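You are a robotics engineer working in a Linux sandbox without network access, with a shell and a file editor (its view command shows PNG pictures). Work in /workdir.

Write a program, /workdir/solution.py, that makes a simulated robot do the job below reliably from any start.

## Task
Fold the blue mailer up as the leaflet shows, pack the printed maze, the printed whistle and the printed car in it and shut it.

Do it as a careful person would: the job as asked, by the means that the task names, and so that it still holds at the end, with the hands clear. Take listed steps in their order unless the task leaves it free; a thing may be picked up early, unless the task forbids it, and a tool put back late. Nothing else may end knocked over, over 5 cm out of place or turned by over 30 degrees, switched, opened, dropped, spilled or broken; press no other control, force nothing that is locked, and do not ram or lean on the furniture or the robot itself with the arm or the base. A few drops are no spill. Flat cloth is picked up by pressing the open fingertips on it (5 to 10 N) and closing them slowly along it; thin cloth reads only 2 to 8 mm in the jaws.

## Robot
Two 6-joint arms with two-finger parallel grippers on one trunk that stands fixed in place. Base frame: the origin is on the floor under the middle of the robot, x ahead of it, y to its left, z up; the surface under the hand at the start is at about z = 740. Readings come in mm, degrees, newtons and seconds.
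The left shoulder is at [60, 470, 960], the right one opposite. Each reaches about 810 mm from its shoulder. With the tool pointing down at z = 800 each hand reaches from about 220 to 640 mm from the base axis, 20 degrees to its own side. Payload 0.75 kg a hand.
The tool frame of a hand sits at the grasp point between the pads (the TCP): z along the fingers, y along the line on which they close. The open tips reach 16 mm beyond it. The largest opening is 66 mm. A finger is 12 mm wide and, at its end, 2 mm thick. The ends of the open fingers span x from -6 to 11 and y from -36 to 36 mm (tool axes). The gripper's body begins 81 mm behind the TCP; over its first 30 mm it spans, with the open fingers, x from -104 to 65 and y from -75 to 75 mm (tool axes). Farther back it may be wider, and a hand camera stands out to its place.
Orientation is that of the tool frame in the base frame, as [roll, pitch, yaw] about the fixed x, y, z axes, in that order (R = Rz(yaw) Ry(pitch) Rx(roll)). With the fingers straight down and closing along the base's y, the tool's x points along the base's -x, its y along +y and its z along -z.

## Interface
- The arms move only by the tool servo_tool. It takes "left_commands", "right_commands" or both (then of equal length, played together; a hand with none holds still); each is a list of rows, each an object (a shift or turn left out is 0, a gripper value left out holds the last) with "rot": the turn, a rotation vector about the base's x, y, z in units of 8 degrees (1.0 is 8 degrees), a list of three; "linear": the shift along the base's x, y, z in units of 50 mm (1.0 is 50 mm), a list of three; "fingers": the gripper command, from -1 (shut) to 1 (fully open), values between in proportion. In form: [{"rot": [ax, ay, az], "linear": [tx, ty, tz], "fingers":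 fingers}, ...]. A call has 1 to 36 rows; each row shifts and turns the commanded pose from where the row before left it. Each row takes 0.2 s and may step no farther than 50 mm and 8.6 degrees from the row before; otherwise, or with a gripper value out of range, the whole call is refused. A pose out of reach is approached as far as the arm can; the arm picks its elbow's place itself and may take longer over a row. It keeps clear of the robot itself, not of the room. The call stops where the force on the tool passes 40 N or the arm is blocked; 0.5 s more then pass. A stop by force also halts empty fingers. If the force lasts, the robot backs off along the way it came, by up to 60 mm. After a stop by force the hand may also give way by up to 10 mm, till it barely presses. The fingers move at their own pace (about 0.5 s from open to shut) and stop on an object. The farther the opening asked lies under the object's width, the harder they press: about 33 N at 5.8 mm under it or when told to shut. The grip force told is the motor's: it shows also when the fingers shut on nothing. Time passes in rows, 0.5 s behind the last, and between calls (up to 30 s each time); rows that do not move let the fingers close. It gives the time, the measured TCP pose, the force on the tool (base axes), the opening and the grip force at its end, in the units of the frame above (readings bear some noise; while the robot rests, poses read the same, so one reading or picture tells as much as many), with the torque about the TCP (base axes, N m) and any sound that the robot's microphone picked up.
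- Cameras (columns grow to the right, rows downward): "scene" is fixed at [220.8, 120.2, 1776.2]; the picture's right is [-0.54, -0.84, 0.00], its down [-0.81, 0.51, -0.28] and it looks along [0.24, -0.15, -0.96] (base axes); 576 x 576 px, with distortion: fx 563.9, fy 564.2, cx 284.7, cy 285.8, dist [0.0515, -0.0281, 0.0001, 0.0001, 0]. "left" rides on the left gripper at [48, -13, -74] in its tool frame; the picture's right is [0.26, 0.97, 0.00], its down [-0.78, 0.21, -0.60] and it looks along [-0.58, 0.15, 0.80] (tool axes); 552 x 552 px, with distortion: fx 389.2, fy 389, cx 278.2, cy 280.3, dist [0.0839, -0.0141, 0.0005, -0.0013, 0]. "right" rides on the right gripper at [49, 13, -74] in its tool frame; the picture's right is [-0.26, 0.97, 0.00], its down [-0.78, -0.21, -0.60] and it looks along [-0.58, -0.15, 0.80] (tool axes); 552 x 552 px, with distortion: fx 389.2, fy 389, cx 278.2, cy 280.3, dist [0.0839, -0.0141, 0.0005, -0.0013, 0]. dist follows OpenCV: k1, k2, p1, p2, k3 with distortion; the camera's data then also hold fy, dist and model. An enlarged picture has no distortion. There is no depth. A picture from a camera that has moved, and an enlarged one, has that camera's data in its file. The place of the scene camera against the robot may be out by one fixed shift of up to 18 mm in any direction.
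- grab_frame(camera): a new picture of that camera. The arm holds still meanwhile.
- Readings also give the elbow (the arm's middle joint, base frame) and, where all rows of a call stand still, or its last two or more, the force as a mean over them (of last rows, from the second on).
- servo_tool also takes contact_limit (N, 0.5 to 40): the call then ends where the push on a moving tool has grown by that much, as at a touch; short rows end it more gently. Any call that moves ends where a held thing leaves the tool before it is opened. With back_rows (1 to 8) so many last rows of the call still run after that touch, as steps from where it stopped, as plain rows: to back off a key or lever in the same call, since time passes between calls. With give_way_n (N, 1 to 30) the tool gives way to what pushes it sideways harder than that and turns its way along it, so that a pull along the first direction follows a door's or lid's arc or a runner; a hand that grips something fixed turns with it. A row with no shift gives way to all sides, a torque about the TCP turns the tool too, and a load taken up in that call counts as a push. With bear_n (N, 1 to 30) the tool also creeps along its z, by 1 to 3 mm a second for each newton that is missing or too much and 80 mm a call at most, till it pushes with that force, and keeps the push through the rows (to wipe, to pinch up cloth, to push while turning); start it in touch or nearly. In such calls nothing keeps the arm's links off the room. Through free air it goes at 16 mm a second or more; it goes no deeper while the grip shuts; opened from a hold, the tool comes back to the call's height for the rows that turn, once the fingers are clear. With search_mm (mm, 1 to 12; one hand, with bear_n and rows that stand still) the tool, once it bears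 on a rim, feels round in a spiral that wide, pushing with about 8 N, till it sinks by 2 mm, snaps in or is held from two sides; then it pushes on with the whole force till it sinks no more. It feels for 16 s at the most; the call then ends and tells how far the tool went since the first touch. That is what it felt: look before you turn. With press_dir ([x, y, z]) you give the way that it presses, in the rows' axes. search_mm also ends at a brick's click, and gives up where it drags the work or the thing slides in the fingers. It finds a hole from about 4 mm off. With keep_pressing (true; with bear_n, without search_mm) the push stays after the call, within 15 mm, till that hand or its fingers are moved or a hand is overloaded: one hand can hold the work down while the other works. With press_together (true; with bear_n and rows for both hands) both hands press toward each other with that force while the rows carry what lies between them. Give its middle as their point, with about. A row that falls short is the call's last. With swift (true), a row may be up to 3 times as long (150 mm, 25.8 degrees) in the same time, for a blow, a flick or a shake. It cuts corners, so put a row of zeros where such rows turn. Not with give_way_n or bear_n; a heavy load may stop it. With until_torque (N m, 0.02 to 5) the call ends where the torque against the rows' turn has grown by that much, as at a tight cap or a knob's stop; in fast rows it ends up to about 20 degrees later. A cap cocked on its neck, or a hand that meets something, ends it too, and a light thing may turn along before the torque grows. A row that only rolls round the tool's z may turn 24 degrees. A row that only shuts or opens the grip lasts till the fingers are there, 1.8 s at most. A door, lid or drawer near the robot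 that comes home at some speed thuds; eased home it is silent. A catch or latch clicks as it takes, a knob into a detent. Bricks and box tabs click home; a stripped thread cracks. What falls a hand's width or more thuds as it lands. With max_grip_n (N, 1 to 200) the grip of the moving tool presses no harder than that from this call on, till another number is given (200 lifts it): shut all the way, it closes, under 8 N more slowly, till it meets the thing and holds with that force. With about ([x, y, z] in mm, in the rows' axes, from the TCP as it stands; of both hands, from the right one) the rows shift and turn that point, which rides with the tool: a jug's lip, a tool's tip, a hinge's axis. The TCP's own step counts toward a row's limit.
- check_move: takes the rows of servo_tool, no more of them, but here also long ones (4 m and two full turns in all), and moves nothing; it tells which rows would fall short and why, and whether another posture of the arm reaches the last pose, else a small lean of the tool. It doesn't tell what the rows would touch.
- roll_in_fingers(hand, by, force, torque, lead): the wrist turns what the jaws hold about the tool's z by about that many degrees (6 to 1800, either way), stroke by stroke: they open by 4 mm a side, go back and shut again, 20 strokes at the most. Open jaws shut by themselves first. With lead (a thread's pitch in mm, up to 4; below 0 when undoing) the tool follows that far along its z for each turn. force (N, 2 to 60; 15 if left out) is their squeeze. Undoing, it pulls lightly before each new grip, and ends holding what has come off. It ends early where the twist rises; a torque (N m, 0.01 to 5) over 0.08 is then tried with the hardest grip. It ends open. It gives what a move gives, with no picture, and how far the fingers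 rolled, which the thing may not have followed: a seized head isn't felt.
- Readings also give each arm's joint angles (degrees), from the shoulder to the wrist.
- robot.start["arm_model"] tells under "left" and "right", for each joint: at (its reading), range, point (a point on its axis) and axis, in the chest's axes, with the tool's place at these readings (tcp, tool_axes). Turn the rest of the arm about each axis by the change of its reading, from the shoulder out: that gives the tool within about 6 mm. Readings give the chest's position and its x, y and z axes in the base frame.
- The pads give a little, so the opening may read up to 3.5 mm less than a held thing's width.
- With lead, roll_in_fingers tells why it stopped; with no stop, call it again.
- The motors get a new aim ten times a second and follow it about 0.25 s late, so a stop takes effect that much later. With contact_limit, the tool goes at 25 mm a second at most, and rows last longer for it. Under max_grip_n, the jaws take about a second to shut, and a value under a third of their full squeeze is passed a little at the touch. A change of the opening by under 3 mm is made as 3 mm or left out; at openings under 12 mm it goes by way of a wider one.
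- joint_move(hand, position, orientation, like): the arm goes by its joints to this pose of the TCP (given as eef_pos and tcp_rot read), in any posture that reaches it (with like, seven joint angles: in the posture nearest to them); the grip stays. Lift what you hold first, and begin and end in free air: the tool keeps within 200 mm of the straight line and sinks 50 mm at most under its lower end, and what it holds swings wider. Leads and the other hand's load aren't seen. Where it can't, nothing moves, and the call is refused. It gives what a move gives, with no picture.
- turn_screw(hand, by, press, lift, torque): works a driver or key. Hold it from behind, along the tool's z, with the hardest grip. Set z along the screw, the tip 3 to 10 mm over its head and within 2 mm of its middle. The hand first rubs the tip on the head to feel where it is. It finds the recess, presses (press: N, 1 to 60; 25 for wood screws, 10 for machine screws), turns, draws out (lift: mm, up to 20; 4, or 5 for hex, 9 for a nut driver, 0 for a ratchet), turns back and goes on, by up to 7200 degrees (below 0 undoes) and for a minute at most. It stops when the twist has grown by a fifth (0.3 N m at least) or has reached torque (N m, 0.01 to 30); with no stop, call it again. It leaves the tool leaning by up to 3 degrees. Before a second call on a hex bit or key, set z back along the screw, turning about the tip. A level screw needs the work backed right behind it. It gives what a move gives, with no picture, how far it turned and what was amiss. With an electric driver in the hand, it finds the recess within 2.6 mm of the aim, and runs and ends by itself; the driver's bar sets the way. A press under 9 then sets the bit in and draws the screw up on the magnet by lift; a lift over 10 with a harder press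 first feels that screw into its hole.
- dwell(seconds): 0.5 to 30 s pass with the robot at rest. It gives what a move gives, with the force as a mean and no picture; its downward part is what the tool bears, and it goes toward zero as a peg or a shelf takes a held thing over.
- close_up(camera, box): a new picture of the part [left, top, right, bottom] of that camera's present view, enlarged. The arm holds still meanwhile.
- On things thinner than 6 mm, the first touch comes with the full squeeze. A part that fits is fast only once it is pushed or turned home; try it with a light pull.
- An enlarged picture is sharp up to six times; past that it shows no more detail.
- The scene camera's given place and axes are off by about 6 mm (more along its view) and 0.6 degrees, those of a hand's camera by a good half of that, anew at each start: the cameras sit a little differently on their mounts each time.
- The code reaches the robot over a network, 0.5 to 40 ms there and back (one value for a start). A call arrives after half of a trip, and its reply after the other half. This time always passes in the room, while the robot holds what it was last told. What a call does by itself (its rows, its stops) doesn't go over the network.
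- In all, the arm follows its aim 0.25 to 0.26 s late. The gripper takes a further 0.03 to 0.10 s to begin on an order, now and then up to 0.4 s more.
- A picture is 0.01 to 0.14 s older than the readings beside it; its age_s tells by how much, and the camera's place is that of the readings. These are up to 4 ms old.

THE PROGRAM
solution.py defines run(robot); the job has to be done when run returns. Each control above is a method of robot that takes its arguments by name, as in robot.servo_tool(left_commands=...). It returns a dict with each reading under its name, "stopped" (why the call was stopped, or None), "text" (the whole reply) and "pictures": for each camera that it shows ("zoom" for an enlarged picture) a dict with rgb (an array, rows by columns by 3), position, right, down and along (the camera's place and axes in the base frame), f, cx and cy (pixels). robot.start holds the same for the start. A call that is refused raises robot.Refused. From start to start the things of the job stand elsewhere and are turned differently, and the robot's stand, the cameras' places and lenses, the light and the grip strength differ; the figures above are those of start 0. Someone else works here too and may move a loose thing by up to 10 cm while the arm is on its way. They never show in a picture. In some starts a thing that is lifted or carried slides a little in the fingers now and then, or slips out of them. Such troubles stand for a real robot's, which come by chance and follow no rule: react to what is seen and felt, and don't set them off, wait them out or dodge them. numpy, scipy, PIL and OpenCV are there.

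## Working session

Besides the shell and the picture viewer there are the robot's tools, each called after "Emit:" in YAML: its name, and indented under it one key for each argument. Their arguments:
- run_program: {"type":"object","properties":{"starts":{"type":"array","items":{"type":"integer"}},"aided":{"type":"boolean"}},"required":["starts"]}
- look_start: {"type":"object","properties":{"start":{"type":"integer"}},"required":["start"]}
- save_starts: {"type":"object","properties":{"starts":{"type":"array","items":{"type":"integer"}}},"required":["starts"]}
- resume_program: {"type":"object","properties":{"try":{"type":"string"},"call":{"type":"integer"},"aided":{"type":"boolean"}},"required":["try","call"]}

Start 0 reads:
clock: 0.0
left_eef_pos: [264.8, 119.9, 1070.4]
left_tcp_rot: [179.5, -0.2, -180.0]
left_ft_force: [0.6, -0.2, -0.4]
left_moment: [-0.04, -0.02, -0.02]
left_width: 66.0
left_gripper_force: 0.0
left_joint angles: [59.7, 9.6, 0.0, 75.8, 0.0, 95.3, 59.7]
left_elbow: [114.9, 376.0, 1246.1]
right_eef_pos: [344.3, -81.6, 977.9]
right_tcp_rot: [-179.3, -0.4, -179.9]
right_ft_force: [-0.4, 0.0, 0.1]
right_moment: [0.03, -0.02, 0.01]
right_width: 66.0
right_gripper_force: 0.1
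right_joint angles: [53.8, 26.1, 0.0, 68.9, 0.0, 85.9, 53.7]
right_elbow: [169.1, -320.1, 1202.9]
chest position: [-0.2, 0.1, 959.9]
chest axes: [[1.0, 0.0, 0.0], [0.0, 1.0, 0.0], [0.0, 0.0, 1.0]]
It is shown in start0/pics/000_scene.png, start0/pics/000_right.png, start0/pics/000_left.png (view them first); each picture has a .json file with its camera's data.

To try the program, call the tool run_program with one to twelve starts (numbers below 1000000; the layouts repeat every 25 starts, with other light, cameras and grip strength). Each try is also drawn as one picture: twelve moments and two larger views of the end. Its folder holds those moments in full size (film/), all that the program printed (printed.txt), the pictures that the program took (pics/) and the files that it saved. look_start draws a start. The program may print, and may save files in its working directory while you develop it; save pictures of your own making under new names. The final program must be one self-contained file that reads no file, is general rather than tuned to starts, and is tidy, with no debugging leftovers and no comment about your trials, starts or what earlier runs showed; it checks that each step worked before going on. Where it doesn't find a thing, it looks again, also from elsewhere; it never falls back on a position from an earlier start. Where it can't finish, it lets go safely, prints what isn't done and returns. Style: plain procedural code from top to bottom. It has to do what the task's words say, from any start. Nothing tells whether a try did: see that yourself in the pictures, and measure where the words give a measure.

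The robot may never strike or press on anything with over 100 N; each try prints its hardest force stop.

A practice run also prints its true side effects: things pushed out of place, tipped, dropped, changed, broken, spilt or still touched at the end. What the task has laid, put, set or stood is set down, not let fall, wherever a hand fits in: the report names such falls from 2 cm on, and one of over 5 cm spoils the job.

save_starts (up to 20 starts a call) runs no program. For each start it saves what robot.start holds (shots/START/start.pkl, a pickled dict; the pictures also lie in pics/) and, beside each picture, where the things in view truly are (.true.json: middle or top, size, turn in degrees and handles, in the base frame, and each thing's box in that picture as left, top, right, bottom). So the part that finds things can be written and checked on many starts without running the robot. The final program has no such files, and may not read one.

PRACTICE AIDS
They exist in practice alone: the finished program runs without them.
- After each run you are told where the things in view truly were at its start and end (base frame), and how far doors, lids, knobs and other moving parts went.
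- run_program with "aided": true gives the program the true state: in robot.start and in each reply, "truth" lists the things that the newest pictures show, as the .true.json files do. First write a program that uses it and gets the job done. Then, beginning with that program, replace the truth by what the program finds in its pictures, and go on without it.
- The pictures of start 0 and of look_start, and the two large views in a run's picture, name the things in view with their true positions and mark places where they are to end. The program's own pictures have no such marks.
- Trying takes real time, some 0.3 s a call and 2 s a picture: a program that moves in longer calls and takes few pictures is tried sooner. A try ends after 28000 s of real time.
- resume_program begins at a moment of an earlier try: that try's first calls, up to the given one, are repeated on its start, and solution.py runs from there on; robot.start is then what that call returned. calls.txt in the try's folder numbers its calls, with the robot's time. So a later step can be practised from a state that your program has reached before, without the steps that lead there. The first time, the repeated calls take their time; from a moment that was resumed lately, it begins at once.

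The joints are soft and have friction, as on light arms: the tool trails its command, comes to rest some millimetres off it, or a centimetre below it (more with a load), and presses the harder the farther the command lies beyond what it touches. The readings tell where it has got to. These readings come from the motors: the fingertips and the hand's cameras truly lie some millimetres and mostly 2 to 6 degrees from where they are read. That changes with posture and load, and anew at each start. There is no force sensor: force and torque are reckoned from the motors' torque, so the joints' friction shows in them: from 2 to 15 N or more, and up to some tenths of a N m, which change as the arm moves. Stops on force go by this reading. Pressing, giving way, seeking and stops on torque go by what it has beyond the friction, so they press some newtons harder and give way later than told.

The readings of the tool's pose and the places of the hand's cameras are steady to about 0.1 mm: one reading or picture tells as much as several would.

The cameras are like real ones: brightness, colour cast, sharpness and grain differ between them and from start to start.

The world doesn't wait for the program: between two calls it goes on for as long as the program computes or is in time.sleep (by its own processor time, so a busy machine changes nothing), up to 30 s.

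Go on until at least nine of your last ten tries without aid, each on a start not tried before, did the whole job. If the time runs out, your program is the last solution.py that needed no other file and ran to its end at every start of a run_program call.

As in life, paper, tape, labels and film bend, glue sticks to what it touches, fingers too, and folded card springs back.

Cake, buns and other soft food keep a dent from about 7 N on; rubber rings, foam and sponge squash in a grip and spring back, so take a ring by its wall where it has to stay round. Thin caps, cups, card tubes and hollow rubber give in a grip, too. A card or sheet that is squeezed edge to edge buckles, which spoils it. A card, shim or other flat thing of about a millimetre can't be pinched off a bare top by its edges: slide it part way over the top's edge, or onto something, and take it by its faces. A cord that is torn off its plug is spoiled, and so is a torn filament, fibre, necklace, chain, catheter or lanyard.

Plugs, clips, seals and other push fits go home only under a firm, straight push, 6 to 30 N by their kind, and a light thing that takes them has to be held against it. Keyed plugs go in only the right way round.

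```bash
cd /workdir; ls -laR . | head -50; cat start0/pics/*.json; nproc; free -g; python3 -V
```

```text
.:
total 16
drwxr-xr-x  4 agent agent 4096 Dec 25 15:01 .
drwxr-xr-x 22 root  root  4096 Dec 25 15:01 ..
drwxr-xr-x  2 agent agent 4096 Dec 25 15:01 pics
drwxr-xr-x  3 agent agent 4096 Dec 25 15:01 start0

./pics:
total 8
drwxr-xr-x 2 agent agent 4096 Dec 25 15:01 .
drwxr-xr-x 4 agent agent 4096 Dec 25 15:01 ..

./start0:
total 12
drwxr-xr-x 3 agent agent 4096 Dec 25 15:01 .
drwxr-xr-x 4 agent agent 4096 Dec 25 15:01 ..
drwxr-xr-x 2 agent agent 4096 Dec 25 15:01 pics

./start0/pics:
total 1240
drwxr-xr-x 2 agent agent   4096 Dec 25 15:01 .
drwxr-xr-x 3 agent agent   4096 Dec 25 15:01 ..
-rw-r--r-- 1 agent agent    273 Jan  1  1970 000_left.json
-rw-r--r-- 1 agent agent 383836 Jan  1  1970 000_left.png
-rw-r--r-- 1 agent agent    277 Jan  1  1970 000_right.json
-rw-r--r-- 1 agent agent 395146 Jan  1  1970 000_right.png
-rw-r--r-- 1 agent agent    274 Jan  1  1970 000_scene.json
-rw-r--r-- 1 agent agent 465719 Jan  1  1970 000_scene.png
{"position": [216.0, 105.3, 1144.6], "right": [-0.2578, 0.9662, 0.0105], "down": [0.7787, 0.2014, 0.5942], "along": [0.572, 0.1614, -0.8043], "f": 389.2, "cx": 278.2, "cy": 280.3, "fy": 389.0, "dist": [0.0839, -0.0141, 0.0005, -0.0013, 0], "model": "radial", "age_s": 0.03}{"position": [296.5, -68.3, 1051.0], "right": [0.2524, 0.9675, -0.0139], "down": [0.7818, -0.1955, 0.5921], "along": [0.5701, -0.1602, -0.8058], "f": 389.2, "cx": 278.2, "cy": 280.3, "fy": 389.0, "dist": [0.0839, -0.0141, 0.0005, -0.0013, 0], "model": "radial", "age_s": 0.027}{"position": [220.8, 120.2, 1776.2], "right": [-0.5358, -0.8444, 0.0], "down": [-0.8098, 0.5138, -0.2832], "along": [0.2391, -0.1517, -0.9591], "f": 563.9, "cx": 284.7, "cy": 285.8, "fy": 564.2,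 "dist": [0.0515, -0.0281, 0.0001, 0.0001, 0], "model": "radial", "age_s": 0.05}2
               total        used        free      shared  buff/cache   available
Mem:               3           0           3           0           0           3
Swap:              0           0           0
Python 3.13.15
```

View /workdir/start0/pics/000_scene.png

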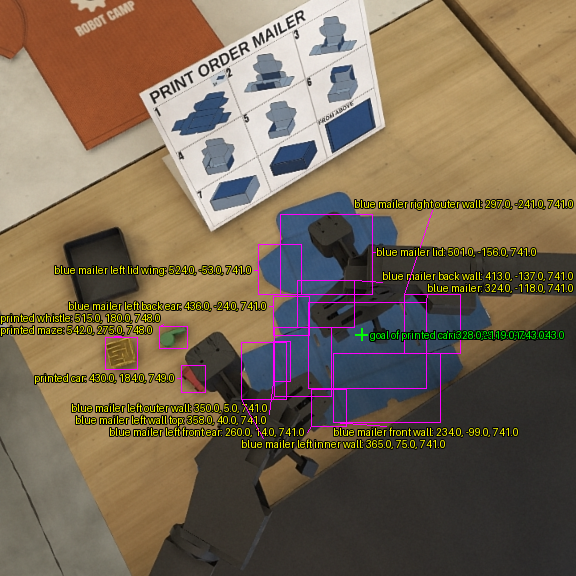

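View /workdir/start0/pics/000_right.png

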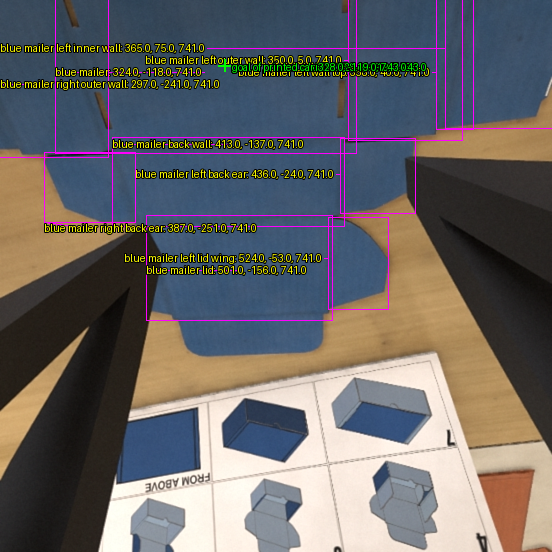

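View /workdir/start0/pics/000_left.png

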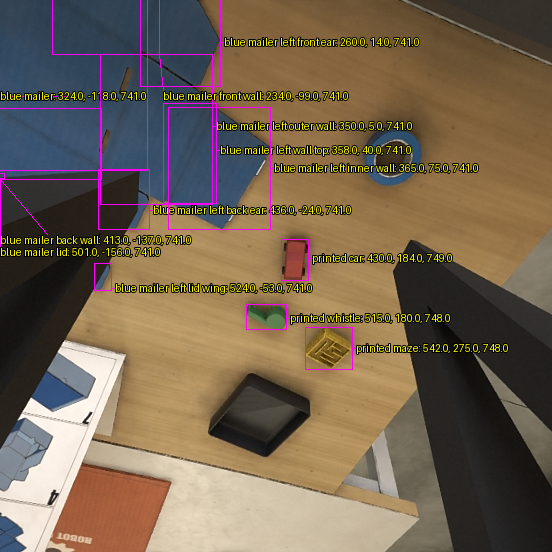

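Emit:
save_starts:
  starts: [0,1,2,3,4,5,6,7,8,9,10,11,12,13,14,15,16,17,18,19]

```text
shots/0: start.pkl, pics/000_scene.true.json, pics/000_right.true.json, pics/000_left.true.json
shots/1: start.pkl, pics/000_scene.true.json, pics/000_right.true.json, pics/000_left.true.json
shots/2: start.pkl, pics/000_scene.true.json, pics/000_right.true.json, pics/000_left.true.json
shots/3: start.pkl, pics/000_scene.true.json, pics/000_right.true.json, pics/000_left.true.json
shots/4: start.pkl, pics/000_scene.true.json, pics/000_right.true.json, pics/000_left.true.json
shots/5: start.pkl, pics/000_scene.true.json, pics/000_right.true.json, pics/000_left.true.json
shots/6: start.pkl, pics/000_scene.true.json, pics/000_right.true.json, pics/000_left.true.json
shots/7: start.pkl, pics/000_scene.true.json, pics/000_right.true.json, pics/000_left.true.json
shots/8: start.pkl, pics/000_scene.true.json, pics/000_right.true.json, pics/000_left.true.json
shots/9: start.pkl, pics/000_scene.true.json, pics/000_right.true.json, pics/000_left.true.json
shots/10: start.pkl, pics/000_scene.true.json, pics/000_right.true.json, pics/000_left.true.json
shots/11: start.pkl, pics/000_scene.true.json, pics/000_right.true.json, pics/000_left.true.json
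shots/12: start.pkl, pics/000_scene.true.json, pics/000_right.true.json, pics/000_left.true.json
shots/13: start.pkl, pics/000_scene.true.json, pics/000_right.true.json, pics/000_left.true.json
shots/14: start.pkl, pics/000_scene.true.json, pics/000_right.true.json, pics/000_left.true.json
shots/15: start.pkl, pics/000_scene.true.json, pics/000_right.true.json, pics/000_left.true.json
shots/16: start.pkl, pics/000_scene.true.json, pics/000_right.true.json, pics/000_left.true.json
shots/17: start.pkl, pics/000_scene.true.json, pics/000_right.true.json, pics/000_left.true.json
shots/18: start.pkl, pics/000_scene.true.json, pics/000_right.true.json, pics/000_left.true.json
shots/19: start.pkl, pics/000_scene.true.json, pics/000_right.true.json, pics/000_left.true.json
```

```bash
cd /workdir; ls -R shots | head -30; ls pics | head; python3 -c "
import cv2, scipy, numpy, PIL; print(cv2.__version__, scipy.__version__, numpy.__version__, PIL.__version__)"; pip list 2>/dev/null
```

```text
shots:
0
1
10
11
12
13
14
15
16
17
18
19
2
3
4
5
6
7
8
9

shots/0:
pics
start.pkl

shots/0/pics:
000_left.json
000_left.png
000_left.true.json
4.12.0 1.16.1 2.3.5 12.3.0
```

Emit:
save_starts:
  starts: [20,21,22,23,24,25,26,27,28,29]

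```text
shots/20: start.pkl, pics/000_scene.true.json, pics/000_right.true.json, pics/000_left.true.json
shots/21: start.pkl, pics/000_scene.true.json, pics/000_right.true.json, pics/000_left.true.json
shots/22: start.pkl, pics/000_scene.true.json, pics/000_right.true.json, pics/000_left.true.json
shots/23: start.pkl, pics/000_scene.true.json, pics/000_right.true.json, pics/000_left.true.json
shots/24: start.pkl, pics/000_scene.true.json, pics/000_right.true.json, pics/000_left.true.json
shots/25: start.pkl, pics/000_scene.true.json, pics/000_right.true.json, pics/000_left.true.json
shots/26: start.pkl, pics/000_scene.true.json, pics/000_right.true.json, pics/000_left.true.json
shots/27: start.pkl, pics/000_scene.true.json, pics/000_right.true.json, pics/000_left.true.json
shots/28: start.pkl, pics/000_scene.true.json, pics/000_right.true.json, pics/000_left.true.json
shots/29: start.pkl, pics/000_scene.true.json, pics/000_right.true.json, pics/000_left.true.json
```

```bash
cd /workdir; cat shots/0/pics/000_scene.true.json; echo; python3 -c "
import pickle
d=pickle.load(open('shots/0/start.pkl','rb'))
for k,v in d.items():
    if k=='pictures':
        for c,p in v.items(): print(c,{a:(b if a!='rgb' else b.shape) for a,b in p.items()})
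    else: print(k,':',v)
"
```

```text
{"time_s": 0.0, "things": [{"name": "blue mailer", "centre": [324.0, -118.0, 741.0], "size": [186.0, 118.0, 3.0], "yaw": -102.0, "tilt": 0, "foot_top_z": [740.0, 743.0], "box": [308, 302, 426, 388]}, {"name": "printed maze", "centre": [542.0, 275.0, 748.0], "size": [44.0, 44.0, 17.0], "yaw": 166.0, "tilt": 0, "foot_top_z": [740.0, 757.0], "box": [105, 337, 137, 369]}, {"name": "blue mailer inside", "top": [328.0, -119.0, 743.0], "size": [142.0, 91.0], "yaw": -102.0}, {"name": "printed whistle", "centre": [515.0, 180.0, 748.0], "size": [51.0, 26.0, 17.0], "yaw": -104.0, "tilt": 0, "foot_top_z": [740.0, 757.0], "box": [159, 326, 187, 348]}, {"name": "printed car", "centre": [430.0, 184.0, 749.0], "size": [52.0, 28.0, 18.0], "yaw": -164.0, "tilt": 0, "foot_top_z": [740.0, 758.0], "box": [181, 365, 205, 392]}, {"name": "blue mailer left outer wall", "centre": [350.0, 5.0, 741.0], "moves": "turns", "axis": [0.98, -0.21, 0.0], "pivot": [343.0, -27.0, 741.0], "now": -0.0, "shut_open": [90.0, 0.0], "box": [274, 327, 331, 396]}, {"name": "blue mailer back wall", "centre": [413.0, -137.0, 741.0], "moves": "turns", "axis": [-0.21, -0.98, 0.0], "pivot": [381.0, -131.0, 741.0], "now": -0.0, "shut_open": [90.0, 0.0], "box": [297, 280, 354, 327]}, {"name": "blue mailer left back ear", "centre": [436.0, -24.0, 741.0], "handles": [[437.0, -2.0, 741.0]], "moves": "turns", "axis": [0.98, -0.21, 0.0], "pivot": [433.0, -50.0, 741.0], "now": 0.0, "shut_open": [90.0, 0.0], "box": [273, 296, 309, 335]}, {"name": "blue mailer front wall", "centre": [234.0, -99.0, 741.0], "moves": "turns", "axis": [0.21, 0.98, 0.0], "pivot": [266.0, -106.0, 741.0], "now": 0.0, "shut_open": [90.0, 0.0], "box": [333, 353, 440, 422]}, {"name": "blue mailer left wall top", "centre":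 [358.0, 40.0, 741.0], "moves": "turns", "axis": [0.98, -0.21, 0.0], "pivot": [357.0, 37.0, 741.0], "now": 0.0, "shut_open": [90.0, 0.0], "box": [273, 341, 290, 381]}, {"name": "blue mailer left front ear", "centre": [260.0, 14.0, 741.0], "handles": [[268.0, 34.0, 741.0]], "moves": "turns", "axis": [0.98, -0.21, 0.0], "pivot": [252.0, -11.0, 741.0], "now": -0.0, "shut_open": [90.0, 0.0], "box": [311, 389, 346, 426]}, {"name": "blue mailer left inner wall", "centre": [365.0, 75.0, 741.0], "handles": [[370.0, 98.0, 741.0]], "moves": "turns", "axis": [0.98, -0.21, 0.0], "pivot": [358.0, 43.0, 741.0], "now": 0.0, "shut_open": [90.0, 0.0], "box": [241, 342, 286, 399]}, {"name": "blue mailer right outer wall", "centre": [297.0, -241.0, 741.0], "moves": "turns", "axis": [-0.98, 0.21, 0.0], "pivot": [304.0, -209.0, 741.0], "now": -0.0, "shut_open": [90.0, 0.0], "box": [404, 294, 460, 353]}, {"name": "blue mailer lid", "centre": [501.0, -156.0, 741.0], "moves": "turns", "axis": [-0.21, -0.98, 0.0], "pivot": [445.0, -144.0, 741.0], "now": -0.0, "shut_open": [90.0, 0.0], "box": [280, 214, 372, 294]}, {"name": "blue mailer right back ear", "centre": [387.0, -251.0, 741.0], "handles": [[379.0, -270.0, 741.0]], "moves": "turns", "axis": [-0.98, 0.21, 0.0], "pivot": [395.0, -225.0, 741.0], "now": 0.0, "shut_open": [90.0, 0.0]}, {"name": "blue mailer left lid wing", "centre": [524.0, -53.0, 741.0], "handles": [[541.0, -32.0, 741.0]], "moves": "turns", "axis": [0.98, -0.21, 0.0], "pivot": [517.0, -76.0, 741.0], "now": 0.0, "shut_open": [90.0, 0.0], "box": [258, 244, 301, 294]}]}
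stopped : None
text : clock: 0.0
left_eef_pos: [264.8, 119.9, 1070.4]
left_tcp_rot: [179.5, -0.2, -180.0]
left_ft_force: [0.6, -0.2, -0.4]
left_moment: [-0.04, -0.02, -0.02]
left_width: 66.0
left_gripper_force: 0.0
left_joint angles: [59.7, 9.6, 0.0, 75.8, 0.0, 95.3, 59.7]
left_elbow: [114.9, 376.0, 1246.1]
right_eef_pos: [344.3, -81.6, 977.9]
right_tcp_rot: [-179.3, -0.4, -179.9]
right_ft_force: [-0.4, 0.0, 0.1]
right_moment: [0.03, -0.02, 0.01]
right_width: 66.0
right_gripper_force: 0.1
right_joint angles: [53.8, 26.1, 0.0, 68.9, 0.0, 85.9, 53.7]
right_elbow: [169.1, -320.1, 1202.9]
chest position: [-0.2, 0.1, 959.9]
chest axes: [[1.0, 0.0, 0.0], [0.0, 1.0, 0.0], [0.0, 0.0, 1.0]]
clock : 0.0
left_eef_pos : [264.8, 119.9, 1070.4]
left_tcp_rot : [179.5, -0.2, -180.0]
left_ft_force : [0.6, -0.2, -0.4]
left_moment : [-0.04, -0.02, -0.02]
left_width : 66.0
left_gripper_force : 0.0
left_joint angles : [59.7, 9.6, 0.0, 75.8, 0.0, 95.3, 59.7]
left_elbow : [114.9, 376.0, 1246.1]
right_eef_pos : [344.3, -81.6, 977.9]
right_tcp_rot : [-179.3, -0.4, -179.9]
right_ft_force : [-0.4, 0.0, 0.1]
right_moment : [0.03, -0.02, 0.01]
right_width : 66.0
right_gripper_force : 0.1
right_joint angles : [53.8, 26.1, 0.0, 68.9, 0.0, 85.9, 53.7]
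right_elbow : [169.1, -320.1, 1202.9]
chest position : [-0.2, 0.1, 959.9]
chest axes : [[1.0, 0.0, 0.0], [0.0, 1.0, 0.0], [0.0, 0.0, 1.0]]
scene {'position': array([ 220.8,  120.2, 1776.2]), 'right': array([-0.5358, -0.8444,  0.    ]), 'down': array([-0.8098,  0.5138, -0.2832]), 'along': array([ 0.2391, -0.1517, -0.9591]), 'f': 563.9, 'cx': 284.7, 'cy': 285.8, 'fy': 564.2, 'dist': array([ 0.0515, -0.0281,  0.0001,  0.0001,  0.    ]), 'model': 'radial', 'age_s': 0.05, 'rgb': (576, 576, 3)}
right {'position': array([ 296.5,  -68.3, 1051. ]), 'right': array([ 0.2524,  0.9675, -0.0139]), 'down': array([ 0.7818, -0.1955,  0.5921]), 'along': array([ 0.5701, -0.1602, -0.8058]), 'f': 389.2, 'cx': 278.2, 'cy': 280.3, 'fy': 389.0, 'dist': array([ 0.0839, -0.0141,  0.0005, -0.0013,  0.    ]), 'model': 'radial', 'age_s': 0.027, 'rgb': (552, 552, 3)}
left {'position': array([ 216. ,  105.3, 1144.6]), 'right': array([-0.2578,  0.9662,  0.0105]), 'down': array([0.7787, 0.2014, 0.5942]), 'along': array([ 0.572 ,  0.1614, -0.8043]), 'f': 389.2, 'cx': 278.2, 'cy': 280.3, 'fy': 389.0, 'dist': array([ 0.0839, -0.0141,  0.0005, -0.0013,  0.    ]), 'model': 'radial', 'age_s': 0.03, 'rgb': (552, 552, 3)}
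arm_model : {'left': {'at': [59.72, 9.57, 0.0, 75.78, -0.03, 95.26, 59.71], 'range': [[-175.0, 175.0], [-104.0, 70.0], [0.0, 0.0], [2.0, 178.0], [-175.0, 175.0], [-105.0, 126.0], [-175.0, 175.0]], 'point': [[60.0, 470.0, -48.0], [60.0, 470.0, 0.0], [60.0, 470.0, 0.0], [114.8, 376.2, 285.9], [215.3, 204.1, 302.1], [265.5, 118.0, 310.2], [265.0, 119.0, 205.5]], 'axis': [[0.0, 0.0, -1.0], [0.8636, 0.5042, 0.0], [0.0, 0.0, 0.0], [0.8636, 0.5042, 0.0], [-0.5026, 0.8607, -0.081], [0.8636, 0.5042, 0.0005], [0.005, -0.0095, 0.9999]], 'slides': [False, False, False, False, False, False, False], 'tcp': [264.6, 119.9, 110.5], 'tool_axes': [[-1.0, -0.0007, 0.0042], [-0.0007, 1.0, 0.0095], [-0.0042, 0.0095, -0.9999]]}, 'right': {'at': [53.83, 26.05, 0.0, 68.89, -0.01, 85.89, 53.66], 'range': [[-175.0, 175.0], [-104.0, 70.0], [0.0, 0.0], [2.0, 178.0], [-175.0, 175.0], [-105.0, 126.0], [-175.0, 175.0]], 'point': [[60.0, -470.0, -48.1], [60.0, -470.0, 0.0], [60.0, -470.0, 0.0], [169.3, -320.5, 243.4], [287.0, -159.6, 226.1], [345.8, -79.2, 217.5], [344.9, -80.4, 112.8]], 'axis': [[0.0, 0.0, 1.0], [-0.8072, 0.5902, 0.0], [0.0, 0.0, 0.0], [-0.8072, 0.5902, 0.0], [0.588, 0.8042, -0.0862], [-0.8072, 0.5902, -0.0002], [-0.0084, -0.0119, -0.9999]], 'slides': [False, False, False, False, False, False, False], 'tcp': [344.2, -81.6, 17.8], 'tool_axes': [[-1.0, -0.0021, 0.0077], [-0.0022, 0.9999, -0.0119], [-0.0076, -0.0119, -0.9999]]}}
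```

```bash
cd /workdir; mkdir -p tools view; cat > tools/mont.py <<'E'
import sys, cv2, numpy as np
def montage(files, out, cols=3, size=None, labels=None):
    ims=[]
    for i,f in enumerate(files):
        im=cv2.imread(f) if isinstance(f,str) else f.copy()
        if size: im=cv2.resize(im,(size,int(size*im.shape[0]/im.shape[1])),interpolation=cv2.INTER_AREA if size<im.shape[1] else cv2.INTER_CUBIC)
        lab=labels[i] if labels else (f[-28:] if isinstance(f,str) else str(i))
        cv2.putText(im,lab,(4,16),0,0.5,(0,0,0),3);cv2.putText(im,lab,(4,16),0,0.5,(0,255,255),1)
        ims.append(im)
    h=max(i.shape[0] for i in ims);w=max(i.shape[1] for i in ims)
    rows=(len(ims)+cols-1)//cols
    M=np.zeros((rows*h,cols*w,3),np.uint8)
    for i,im in enumerate(ims):
        r,c=divmod(i,cols);M[r*h:r*h+im.shape[0],c*w:c*w+im.shape[1]]=im
    cv2.imwrite(out,M)
if __name__=='__main__':
    montage(sys.argv[4:],sys.argv[1],int(sys.argv[2]),int(sys.argv[3]) or None)
E
python3 tools/mont.py view/a.png 4 480 $(for i in 0 1 2 3 4 5 6 7 8 9 10 11; do echo shots/$i/pics/000_scene.png; done)
python3 tools/mont.py view/b.png 4 480 $(for i in 12 13 14 15 16 17 18 19 20 21 22 23 24 25 26 27; do echo shots/$i/pics/000_scene.png; done)
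python3 - <<'E'
import json,pickle
for s in range(30):
    T={}
    for c in ('scene','left','right'):
        for t in json.load(open(f'shots/{s}/pics/000_{c}.true.json'))['things']: T[t['name']]=t
    d=pickle.load(open(f'shots/{s}/start.pkl','rb'))
    print(s,[(n[-6:],T[n]['centre'],T[n]['size'],T[n]['yaw']) for n in ('blue mailer','printed maze','printed whistle','printed car') if n in T], T.get('blue mailer inside',{}).get('size'), [n for n in T if 'mailer' not in n and 'printed' not in n])
    print('   ',d['left_eef_pos'],d['right_eef_pos'],d['pictures']['scene']['position'],d['pictures']['scene']['f'],d['pictures']['left']['f'], d['chest position'])
E
```

```text
0 [('mailer', [324.0, -118.0, 741.0], [186.0, 118.0, 3.0], -102.0), ('d maze', [542.0, 275.0, 748.0], [44.0, 44.0, 17.0], 166.0), ('histle', [515.0, 180.0, 748.0], [51.0, 26.0, 17.0], -104.0), ('ed car', [430.0, 184.0, 749.0], [52.0, 28.0, 18.0], -164.0)] [142.0, 91.0] []
    [264.8, 119.9, 1070.4] [344.3, -81.6, 977.9] [ 220.8  120.2 1776.2] 563.9 389.2 [-0.2, 0.1, 959.9]
1 [('mailer', [338.0, -37.0, 741.0], [186.0, 118.0, 3.0], -125.0), ('d maze', [400.0, 268.0, 748.0], [44.0, 44.0, 17.0], 179.0), ('histle', [596.0, 57.0, 748.0], [51.0, 26.0, 17.0], -87.0), ('ed car', [578.0, 177.0, 749.0], [52.0, 28.0, 18.0], -169.0)] [142.0, 91.0] ['transfer tape']
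    [452.7, 293.9, 996.3] [338.0, -106.1, 1033.9] [ 228.   100.9 1753.5] 577.5 389.2 [0.2, -0.2, 959.9]
2 [('mailer', [330.0, -95.0, 741.0], [186.0, 118.0, 3.0], -97.0), ('d maze', [400.0, 212.0, 748.0], [44.0, 44.0, 17.0], 160.0), ('histle', [474.0, 158.0, 748.0], [51.0, 26.0, 17.0], -100.0), ('ed car', [537.0, 217.0, 749.0], [52.0, 28.0, 18.0], -147.0)] [142.0, 91.0] ['transfer tape']
    [369.1, 196.5, 987.1] [344.1, -81.6, 987.1] [ 128.6  -44.8 2072.9] 769.6 389.2 [0.0, 0.0, 959.8]
3 [('mailer', [325.0, -43.0, 741.0], [186.0, 118.0, 3.0], -85.0), ('d maze', [397.0, 268.0, 748.0], [44.0, 44.0, 17.0], -177.0), ('histle', [603.0, 107.0, 748.0], [51.0, 26.0, 17.0], -79.0), ('ed car', [510.0, 215.0, 749.0], [52.0, 28.0, 18.0], -163.0)] [142.0, 91.0] []
    [341.7, 241.7, 1067.8] [349.3, -56.8, 1010.7] [  45.1  -22.6 1719.6] 587.7 389.2 [0.2, 0.0, 960.1]
4 [('mailer', [308.0, -42.0, 741.0], [186.0, 118.0, 3.0], -128.0), ('d maze', [358.0, 247.0, 748.0], [44.0, 44.0, 17.0], 174.0), ('histle', [574.0, 185.0, 748.0], [51.0, 26.0, 17.0], -88.0), ('ed car', [487.0, 267.0, 749.0], [52.0, 28.0, 18.0], 172.0)] [142.0, 91.0] ['transfer tape']
    [388.5, 240.3, 1010.1] [350.0, -51.6, 986.3] [   3.7  205.3 2047.1] 769.6 389.2 [0.0, -0.2, 960.1]
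5 [('mailer', [297.0, -59.0, 741.0], [186.0, 118.0, 3.0], -75.0), ('d maze', [422.0, 209.0, 748.0], [44.0, 44.0, 17.0], -171.0), ('histle', [569.0, 135.0, 748.0], [51.0, 26.0, 17.0], -95.0), ('ed car', [546.0, 260.0, 749.0], [52.0, 28.0, 18.0], 171.0)] [142.0, 91.0] []
    [406.7, 259.8, 1032.4] [349.0, -57.4, 973.2] [  88.9  -65.  2078.5] 769.6 389.2 [0.0, -0.1, 960.1]
6 [('mailer', [362.0, -75.0, 741.0], [186.0, 118.0, 3.0], -75.0), ('d maze', [507.0, 213.0, 748.0], [44.0, 44.0, 17.0], 158.0), ('histle', [639.0, 206.0, 748.0], [51.0, 26.0, 17.0], -71.0), ('ed car', [526.0, 291.0, 749.0], [52.0, 28.0, 18.0], 162.0)] [142.0, 91.0] ['transfer tape']
    [403.0, 294.7, 1057.3] [339.0, -102.7, 1028.1] [ 155.7   41.9 1709.7] 642.3 389.2 [0.0, 0.0, 959.9]
7 [('mailer', [344.0, -62.0, 741.0], [186.0, 118.0, 3.0], -112.0), ('d maze', [308.0, 250.0, 748.0], [44.0, 44.0, 17.0], -179.0), ('histle', [528.0, 73.0, 748.0], [51.0, 26.0, 17.0], -91.0), ('ed car', [467.0, 213.0, 749.0], [52.0, 28.0, 18.0], -170.0)] [142.0, 91.0] []
    [361.9, 210.8, 1054.7] [343.2, -86.6, 1011.9] [ 118.2   60.  1724.8] 612.0 389.2 [-0.1, 0.0, 960.1]
8 [('mailer', [362.0, -28.0, 741.0], [186.0, 118.0, 3.0], -52.0), ('d maze', [298.0, 242.0, 748.0], [44.0, 44.0, 17.0], -149.0), ('histle', [643.0, 206.0, 748.0], [51.0, 26.0, 17.0], -44.0), ('ed car', [457.0, 259.0, 749.0], [52.0, 28.0, 18.0], -139.0)] [142.0, 91.0] []
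    [334.4, 251.4, 1070.5] [347.0, -67.2, 1003.4] [ 142.7  -34.6 1726.9] 561.3 389.2 [0.1, -0.1, 960.1]
9 [('mailer', [314.0, -104.0, 741.0], [186.0, 118.0, 3.0], -69.0), ('d maze', [513.0, 267.0, 748.0], [44.0, 44.0, 17.0], -174.0), ('histle', [623.0, 76.0, 748.0], [51.0, 26.0, 17.0], -42.0), ('ed car', [412.0, 225.0, 749.0], [52.0, 28.0, 18.0], -132.0)] [142.0, 91.0] ['transfer tape']
    [371.1, 193.7, 1025.0] [328.0, -133.1, 1020.8] [ 176.1  -44.5 1776.3] 605.9 389.2 [0.0, -0.0, 960.0]
10 [('mailer', [342.0, -88.0, 741.0], [186.0, 118.0, 3.0], -102.0), ('d maze', [323.0, 220.0, 748.0], [44.0, 44.0, 17.0], 169.0), ('histle', [500.0, 135.0, 748.0], [51.0, 26.0, 17.0], -52.0), ('ed car', [460.0, 279.0, 749.0], [52.0, 28.0, 18.0], -128.0)] [142.0, 91.0] []
    [305.5, 180.1, 1071.7] [338.1, -105.4, 1031.4] [  44.    62.2 1700.7] 670.9 389.2 [-0.2, 0.0, 960.3]
11 [('mailer', [308.0, -82.0, 741.0], [186.0, 118.0, 3.0], -84.0), ('d maze', [320.0, 250.0, 748.0], [44.0, 44.0, 17.0], 166.0), ('histle', [442.0, 162.0, 748.0], [51.0, 26.0, 17.0], -54.0), ('ed car', [444.0, 268.0, 749.0], [52.0, 28.0, 18.0], -165.0)] [142.0, 91.0] []
    [363.9, 206.3, 1020.8] [343.0, -87.7, 985.5] [  42.6  170.5 1673.6] 543.3 389.2 [-0.0, 0.1, 959.8]
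12 [('mailer', [303.0, -90.0, 741.0], [186.0, 118.0, 3.0], -52.0), ('d maze', [410.0, 249.0, 748.0], [44.0, 44.0, 17.0], -173.0), ('histle', [606.0, 103.0, 748.0], [51.0, 26.0, 17.0], -78.0), ('ed car', [505.0, 205.0, 749.0], [52.0, 28.0, 18.0], 166.0)] [142.0, 91.0] ['transfer tape']
    [379.9, 174.8, 971.3] [336.2, -111.2, 1022.7] [ 124.1 -146.1 1737.4] 523.3 389.2 [0.1, -0.2, 959.8]
13 [('mailer', [238.0, -60.0, 741.0], [186.0, 118.0, 3.0], -107.0), ('d maze', [374.0, 218.0, 748.0], [44.0, 44.0, 17.0], -160.0), ('histle', [515.0, 20.0, 748.0], [51.0, 26.0, 17.0], -36.0), ('ed car', [468.0, 289.0, 749.0], [52.0, 28.0, 18.0], 177.0)] [142.0, 91.0] ['transfer tape', 'tape tray']
    [419.6, 274.8, 987.2] [276.1, -88.8, 1060.1] [ 151.7   40.9 1761.5] 551.6 389.2 [-0.1, 0.2, 960.0]
14 [('mailer', [301.0, -44.0, 741.0], [186.0, 118.0, 3.0], -58.0), ('d maze', [458.0, 281.0, 748.0], [44.0, 44.0, 17.0], 153.0), ('histle', [576.0, 109.0, 748.0], [51.0, 26.0, 17.0], -70.0), ('ed car', [580.0, 188.0, 749.0], [52.0, 28.0, 18.0], -157.0)] [142.0, 91.0] ['transfer tape']
    [441.5, 337.5, 998.4] [277.5, -83.1, 1057.3] [ 210.8  161.2 1777.4] 578.8 389.2 [-0.0, -0.1, 960.1]
15 [('mailer', [304.0, -137.0, 741.0], [186.0, 118.0, 3.0], -89.0), ('d maze', [382.0, 263.0, 748.0], [44.0, 44.0, 17.0], -157.0), ('histle', [569.0, 77.0, 748.0], [51.0, 26.0, 17.0], -37.0), ('ed car', [356.0, 168.0, 749.0], [52.0, 28.0, 18.0], -134.0)] [142.0, 91.0] []
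    [309.5, 172.7, 1058.4] [399.2, -123.5, 970.3] [  54.7   27.1 2053.5] 769.6 389.2 [-0.1, -0.1, 960.1]
16 [('mailer', [300.0, -108.0, 741.0], [186.0, 118.0, 3.0], -109.0), ('d maze', [412.0, 267.0, 748.0], [44.0, 44.0, 17.0], 175.0), ('histle', [535.0, 63.0, 748.0], [51.0, 26.0, 17.0], -101.0), ('ed car', [570.0, 200.0, 749.0], [52.0, 28.0, 18.0], -147.0)] [142.0, 91.0] []
    [267.8, 112.0, 1072.5] [326.4, -137.9, 1032.0] [ 202.4  -35.4 1774.8] 495.6 389.2 [0.1, -0.0, 960.1]
17 [('mailer', [312.0, -73.0, 741.0], [186.0, 118.0, 3.0], -123.0), ('d maze', [355.0, 224.0, 748.0], [44.0, 44.0, 17.0], 174.0), ('histle', [561.0, 127.0, 748.0], [51.0, 26.0, 17.0], -91.0), ('ed car', [494.0, 166.0, 749.0], [52.0, 28.0, 18.0], -137.0)] [142.0, 91.0] []
    [356.5, 218.9, 1056.4] [346.7, -69.3, 1001.8] [ 157.2   54.6 1715.1] 585.8 389.2 [-0.2, -0.0, 959.9]
18 [('mailer', [328.0, -47.0, 741.0], [186.0, 118.0, 3.0], -56.0), ('d maze', [327.0, 223.0, 748.0], [44.0, 44.0, 17.0], -163.0), ('histle', [565.0, 237.0, 748.0], [51.0, 26.0, 17.0], -79.0), ('ed car', [494.0, 227.0, 749.0], [52.0, 28.0, 18.0], 174.0)] [142.0, 91.0] ['transfer tape']
    [442.9, 295.4, 998.5] [287.1, -41.7, 1056.0] [ 125.6 -599.9 1351. ] 672.6 389.2 [0.1, 0.1, 959.9]
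19 [('mailer', [338.0, -56.0, 741.0], [186.0, 118.0, 3.0], -121.0), ('d maze', [452.0, 262.0, 748.0], [44.0, 44.0, 17.0], 177.0), ('histle', [570.0, 56.0, 748.0], [51.0, 26.0, 17.0], -108.0), ('ed car', [566.0, 221.0, 749.0], [52.0, 28.0, 18.0], 163.0)] [142.0, 91.0] ['transfer tape']
    [370.8, 194.3, 1010.6] [282.9, -63.3, 1033.0] [ 209.5   -3.5 1738.7] 588.3 389.2 [0.0, -0.1, 960.0]
20 [('mailer', [309.0, -36.0, 741.0], [186.0, 118.0, 3.0], -117.0), ('d maze', [335.0, 259.0, 748.0], [44.0, 44.0, 17.0], -142.0), ('histle', [612.0, 132.0, 748.0], [51.0, 26.0, 17.0], -71.0), ('ed car', [461.0, 242.0, 749.0], [52.0, 28.0, 18.0], -177.0)] [142.0, 91.0] ['transfer tape']
    [393.9, 274.0, 989.7] [285.3, -52.8, 1044.2] [ 168.9  210.6 1713.6] 500.4 389.2 [-0.0, -0.1, 960.1]
21 [('mailer', [345.0, -199.0, 741.0], [186.0, 118.0, 3.0], -68.0), ('d maze', [426.0, 280.0, 748.0], [44.0, 44.0, 17.0], -150.0), ('histle', [535.0, 118.0, 748.0], [51.0, 26.0, 17.0], -75.0), ('ed car', [519.0, 197.0, 749.0], [52.0, 28.0, 18.0], 172.0)] [142.0, 91.0] ['transfer tape']
    [273.1, 97.7, 1071.1] [312.2, -167.7, 1068.5] [  77.3   77.4 2065.7] 769.6 389.2 [0.0, 0.0, 960.0]
22 [('mailer', [337.0, -72.0, 741.0], [186.0, 118.0, 3.0], -121.0), ('d maze', [371.0, 252.0, 748.0], [44.0, 44.0, 17.0], 164.0), ('histle', [568.0, 46.0, 748.0], [51.0, 26.0, 17.0], -62.0), ('ed car', [549.0, 184.0, 749.0], [52.0, 28.0, 18.0], -132.0)] [142.0, 91.0] ['transfer tape']
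    [402.5, 254.4, 973.0] [335.0, -115.0, 1004.5] [ 157.1  129.2 1746.7] 520.2 389.2 [-0.1, -0.2, 959.9]
23 [('mailer', [344.0, -55.0, 741.0], [186.0, 118.0, 3.0], -123.0), ('d maze', [359.0, 212.0, 748.0], [44.0, 44.0, 17.0], -176.0), ('histle', [579.0, 118.0, 748.0], [51.0, 26.0, 17.0], -101.0), ('ed car', [450.0, 233.0, 749.0], [52.0, 28.0, 18.0], -173.0)] [142.0, 91.0] ['transfer tape']
    [366.3, 201.3, 1029.8] [343.8, -82.9, 1018.6] [  41.7   66.3 2050.6] 769.6 389.2 [-0.1, 0.2, 960.0]
24 [('mailer', [328.0, -103.0, 741.0], [186.0, 118.0, 3.0], -77.0), ('d maze', [382.0, 199.0, 748.0], [44.0, 44.0, 17.0], -179.0), ('histle', [546.0, 121.0, 748.0], [51.0, 26.0, 17.0], -108.0), ('ed car', [480.0, 216.0, 749.0], [52.0, 28.0, 18.0], 171.0)] [142.0, 91.0] ['transfer tape']
    [320.9, 150.3, 1067.6] [279.8, -76.4, 1046.1] [  67.8   87.4 1690.8] 638.2 389.2 [0.0, 0.0, 959.8]
25 [('mailer', [324.0, -118.0, 741.0], [186.0, 118.0, 3.0], -102.0), ('d maze', [542.0, 276.0, 748.0], [44.0, 44.0, 17.0], 166.0), ('histle', [515.0, 180.0, 748.0], [51.0, 26.0, 17.0], -104.0), ('ed car', [430.0, 184.0, 749.0], [52.0, 28.0, 18.0], -164.0)] [142.0, 91.0] ['transfer tape']
    [374.7, 186.9, 1011.7] [328.8, -132.5, 1060.4] [ 104.8  -83.  1756.8] 576.3 389.2 [0.2, 0.1, 960.1]
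26 [('mailer', [338.0, -37.0, 741.0], [186.0, 118.0, 3.0], -126.0), ('d maze', [400.0, 268.0, 748.0], [44.0, 44.0, 17.0], 179.0), ('histle', [596.0, 57.0, 748.0], [51.0, 26.0, 17.0], -87.0), ('ed car', [578.0, 177.0, 749.0], [52.0, 28.0, 18.0], -169.0)] [142.0, 91.0] ['transfer tape']
    [391.8, 282.4, 992.6] [344.5, -80.6, 1015.8] [ 219.9  242.1 1722.3] 535.4 389.2 [-0.0, 0.0, 960.0]
27 [('mailer', [330.0, -95.0, 741.0], [186.0, 118.0, 3.0], -97.0), ('d maze', [400.0, 212.0, 748.0], [44.0, 44.0, 17.0], 160.0), ('histle', [474.0, 158.0, 748.0], [51.0, 26.0, 17.0], -100.0), ('ed car', [537.0, 217.0, 749.0], [52.0, 28.0, 18.0], -147.0)] [142.0, 91.0] ['transfer tape']
    [373.1, 188.8, 1009.3] [332.8, -120.4, 1037.5] [ 223.3  -24.  1735.2] 599.1 389.2 [0.0, 0.1, 960.0]
28 [('mailer', [325.0, -43.0, 741.0], [186.0, 118.0, 3.0], -85.0), ('d maze', [397.0, 268.0, 748.0], [44.0, 44.0, 17.0], -177.0), ('histle', [603.0, 106.0, 748.0], [51.0, 26.0, 17.0], -79.0), ('ed car', [510.0, 215.0, 749.0], [52.0, 28.0, 18.0], -163.0)] [142.0, 91.0] ['transfer tape']
    [348.9, 230.5, 1048.3] [280.9, -70.7, 1031.6] [ -57.4  155.2 2043.6] 769.6 389.2 [0.1, 0.1, 960.1]
29 [('mailer', [308.0, -42.0, 741.0], [186.0, 118.0, 3.0], -128.0), ('d maze', [358.0, 247.0, 748.0], [44.0, 44.0, 17.0], 174.0), ('histle', [574.0, 185.0, 748.0], [51.0, 26.0, 17.0], -88.0), ('ed car', [487.0, 267.0, 749.0], [52.0, 28.0, 18.0], 172.0)] [142.0, 91.0] ['transfer tape']
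    [392.2, 346.7, 1004.3] [352.8, -28.1, 996.4] [ -82.6   75.4 2057. ] 769.6 389.2 [-0.1, 0.0, 960.2]
```

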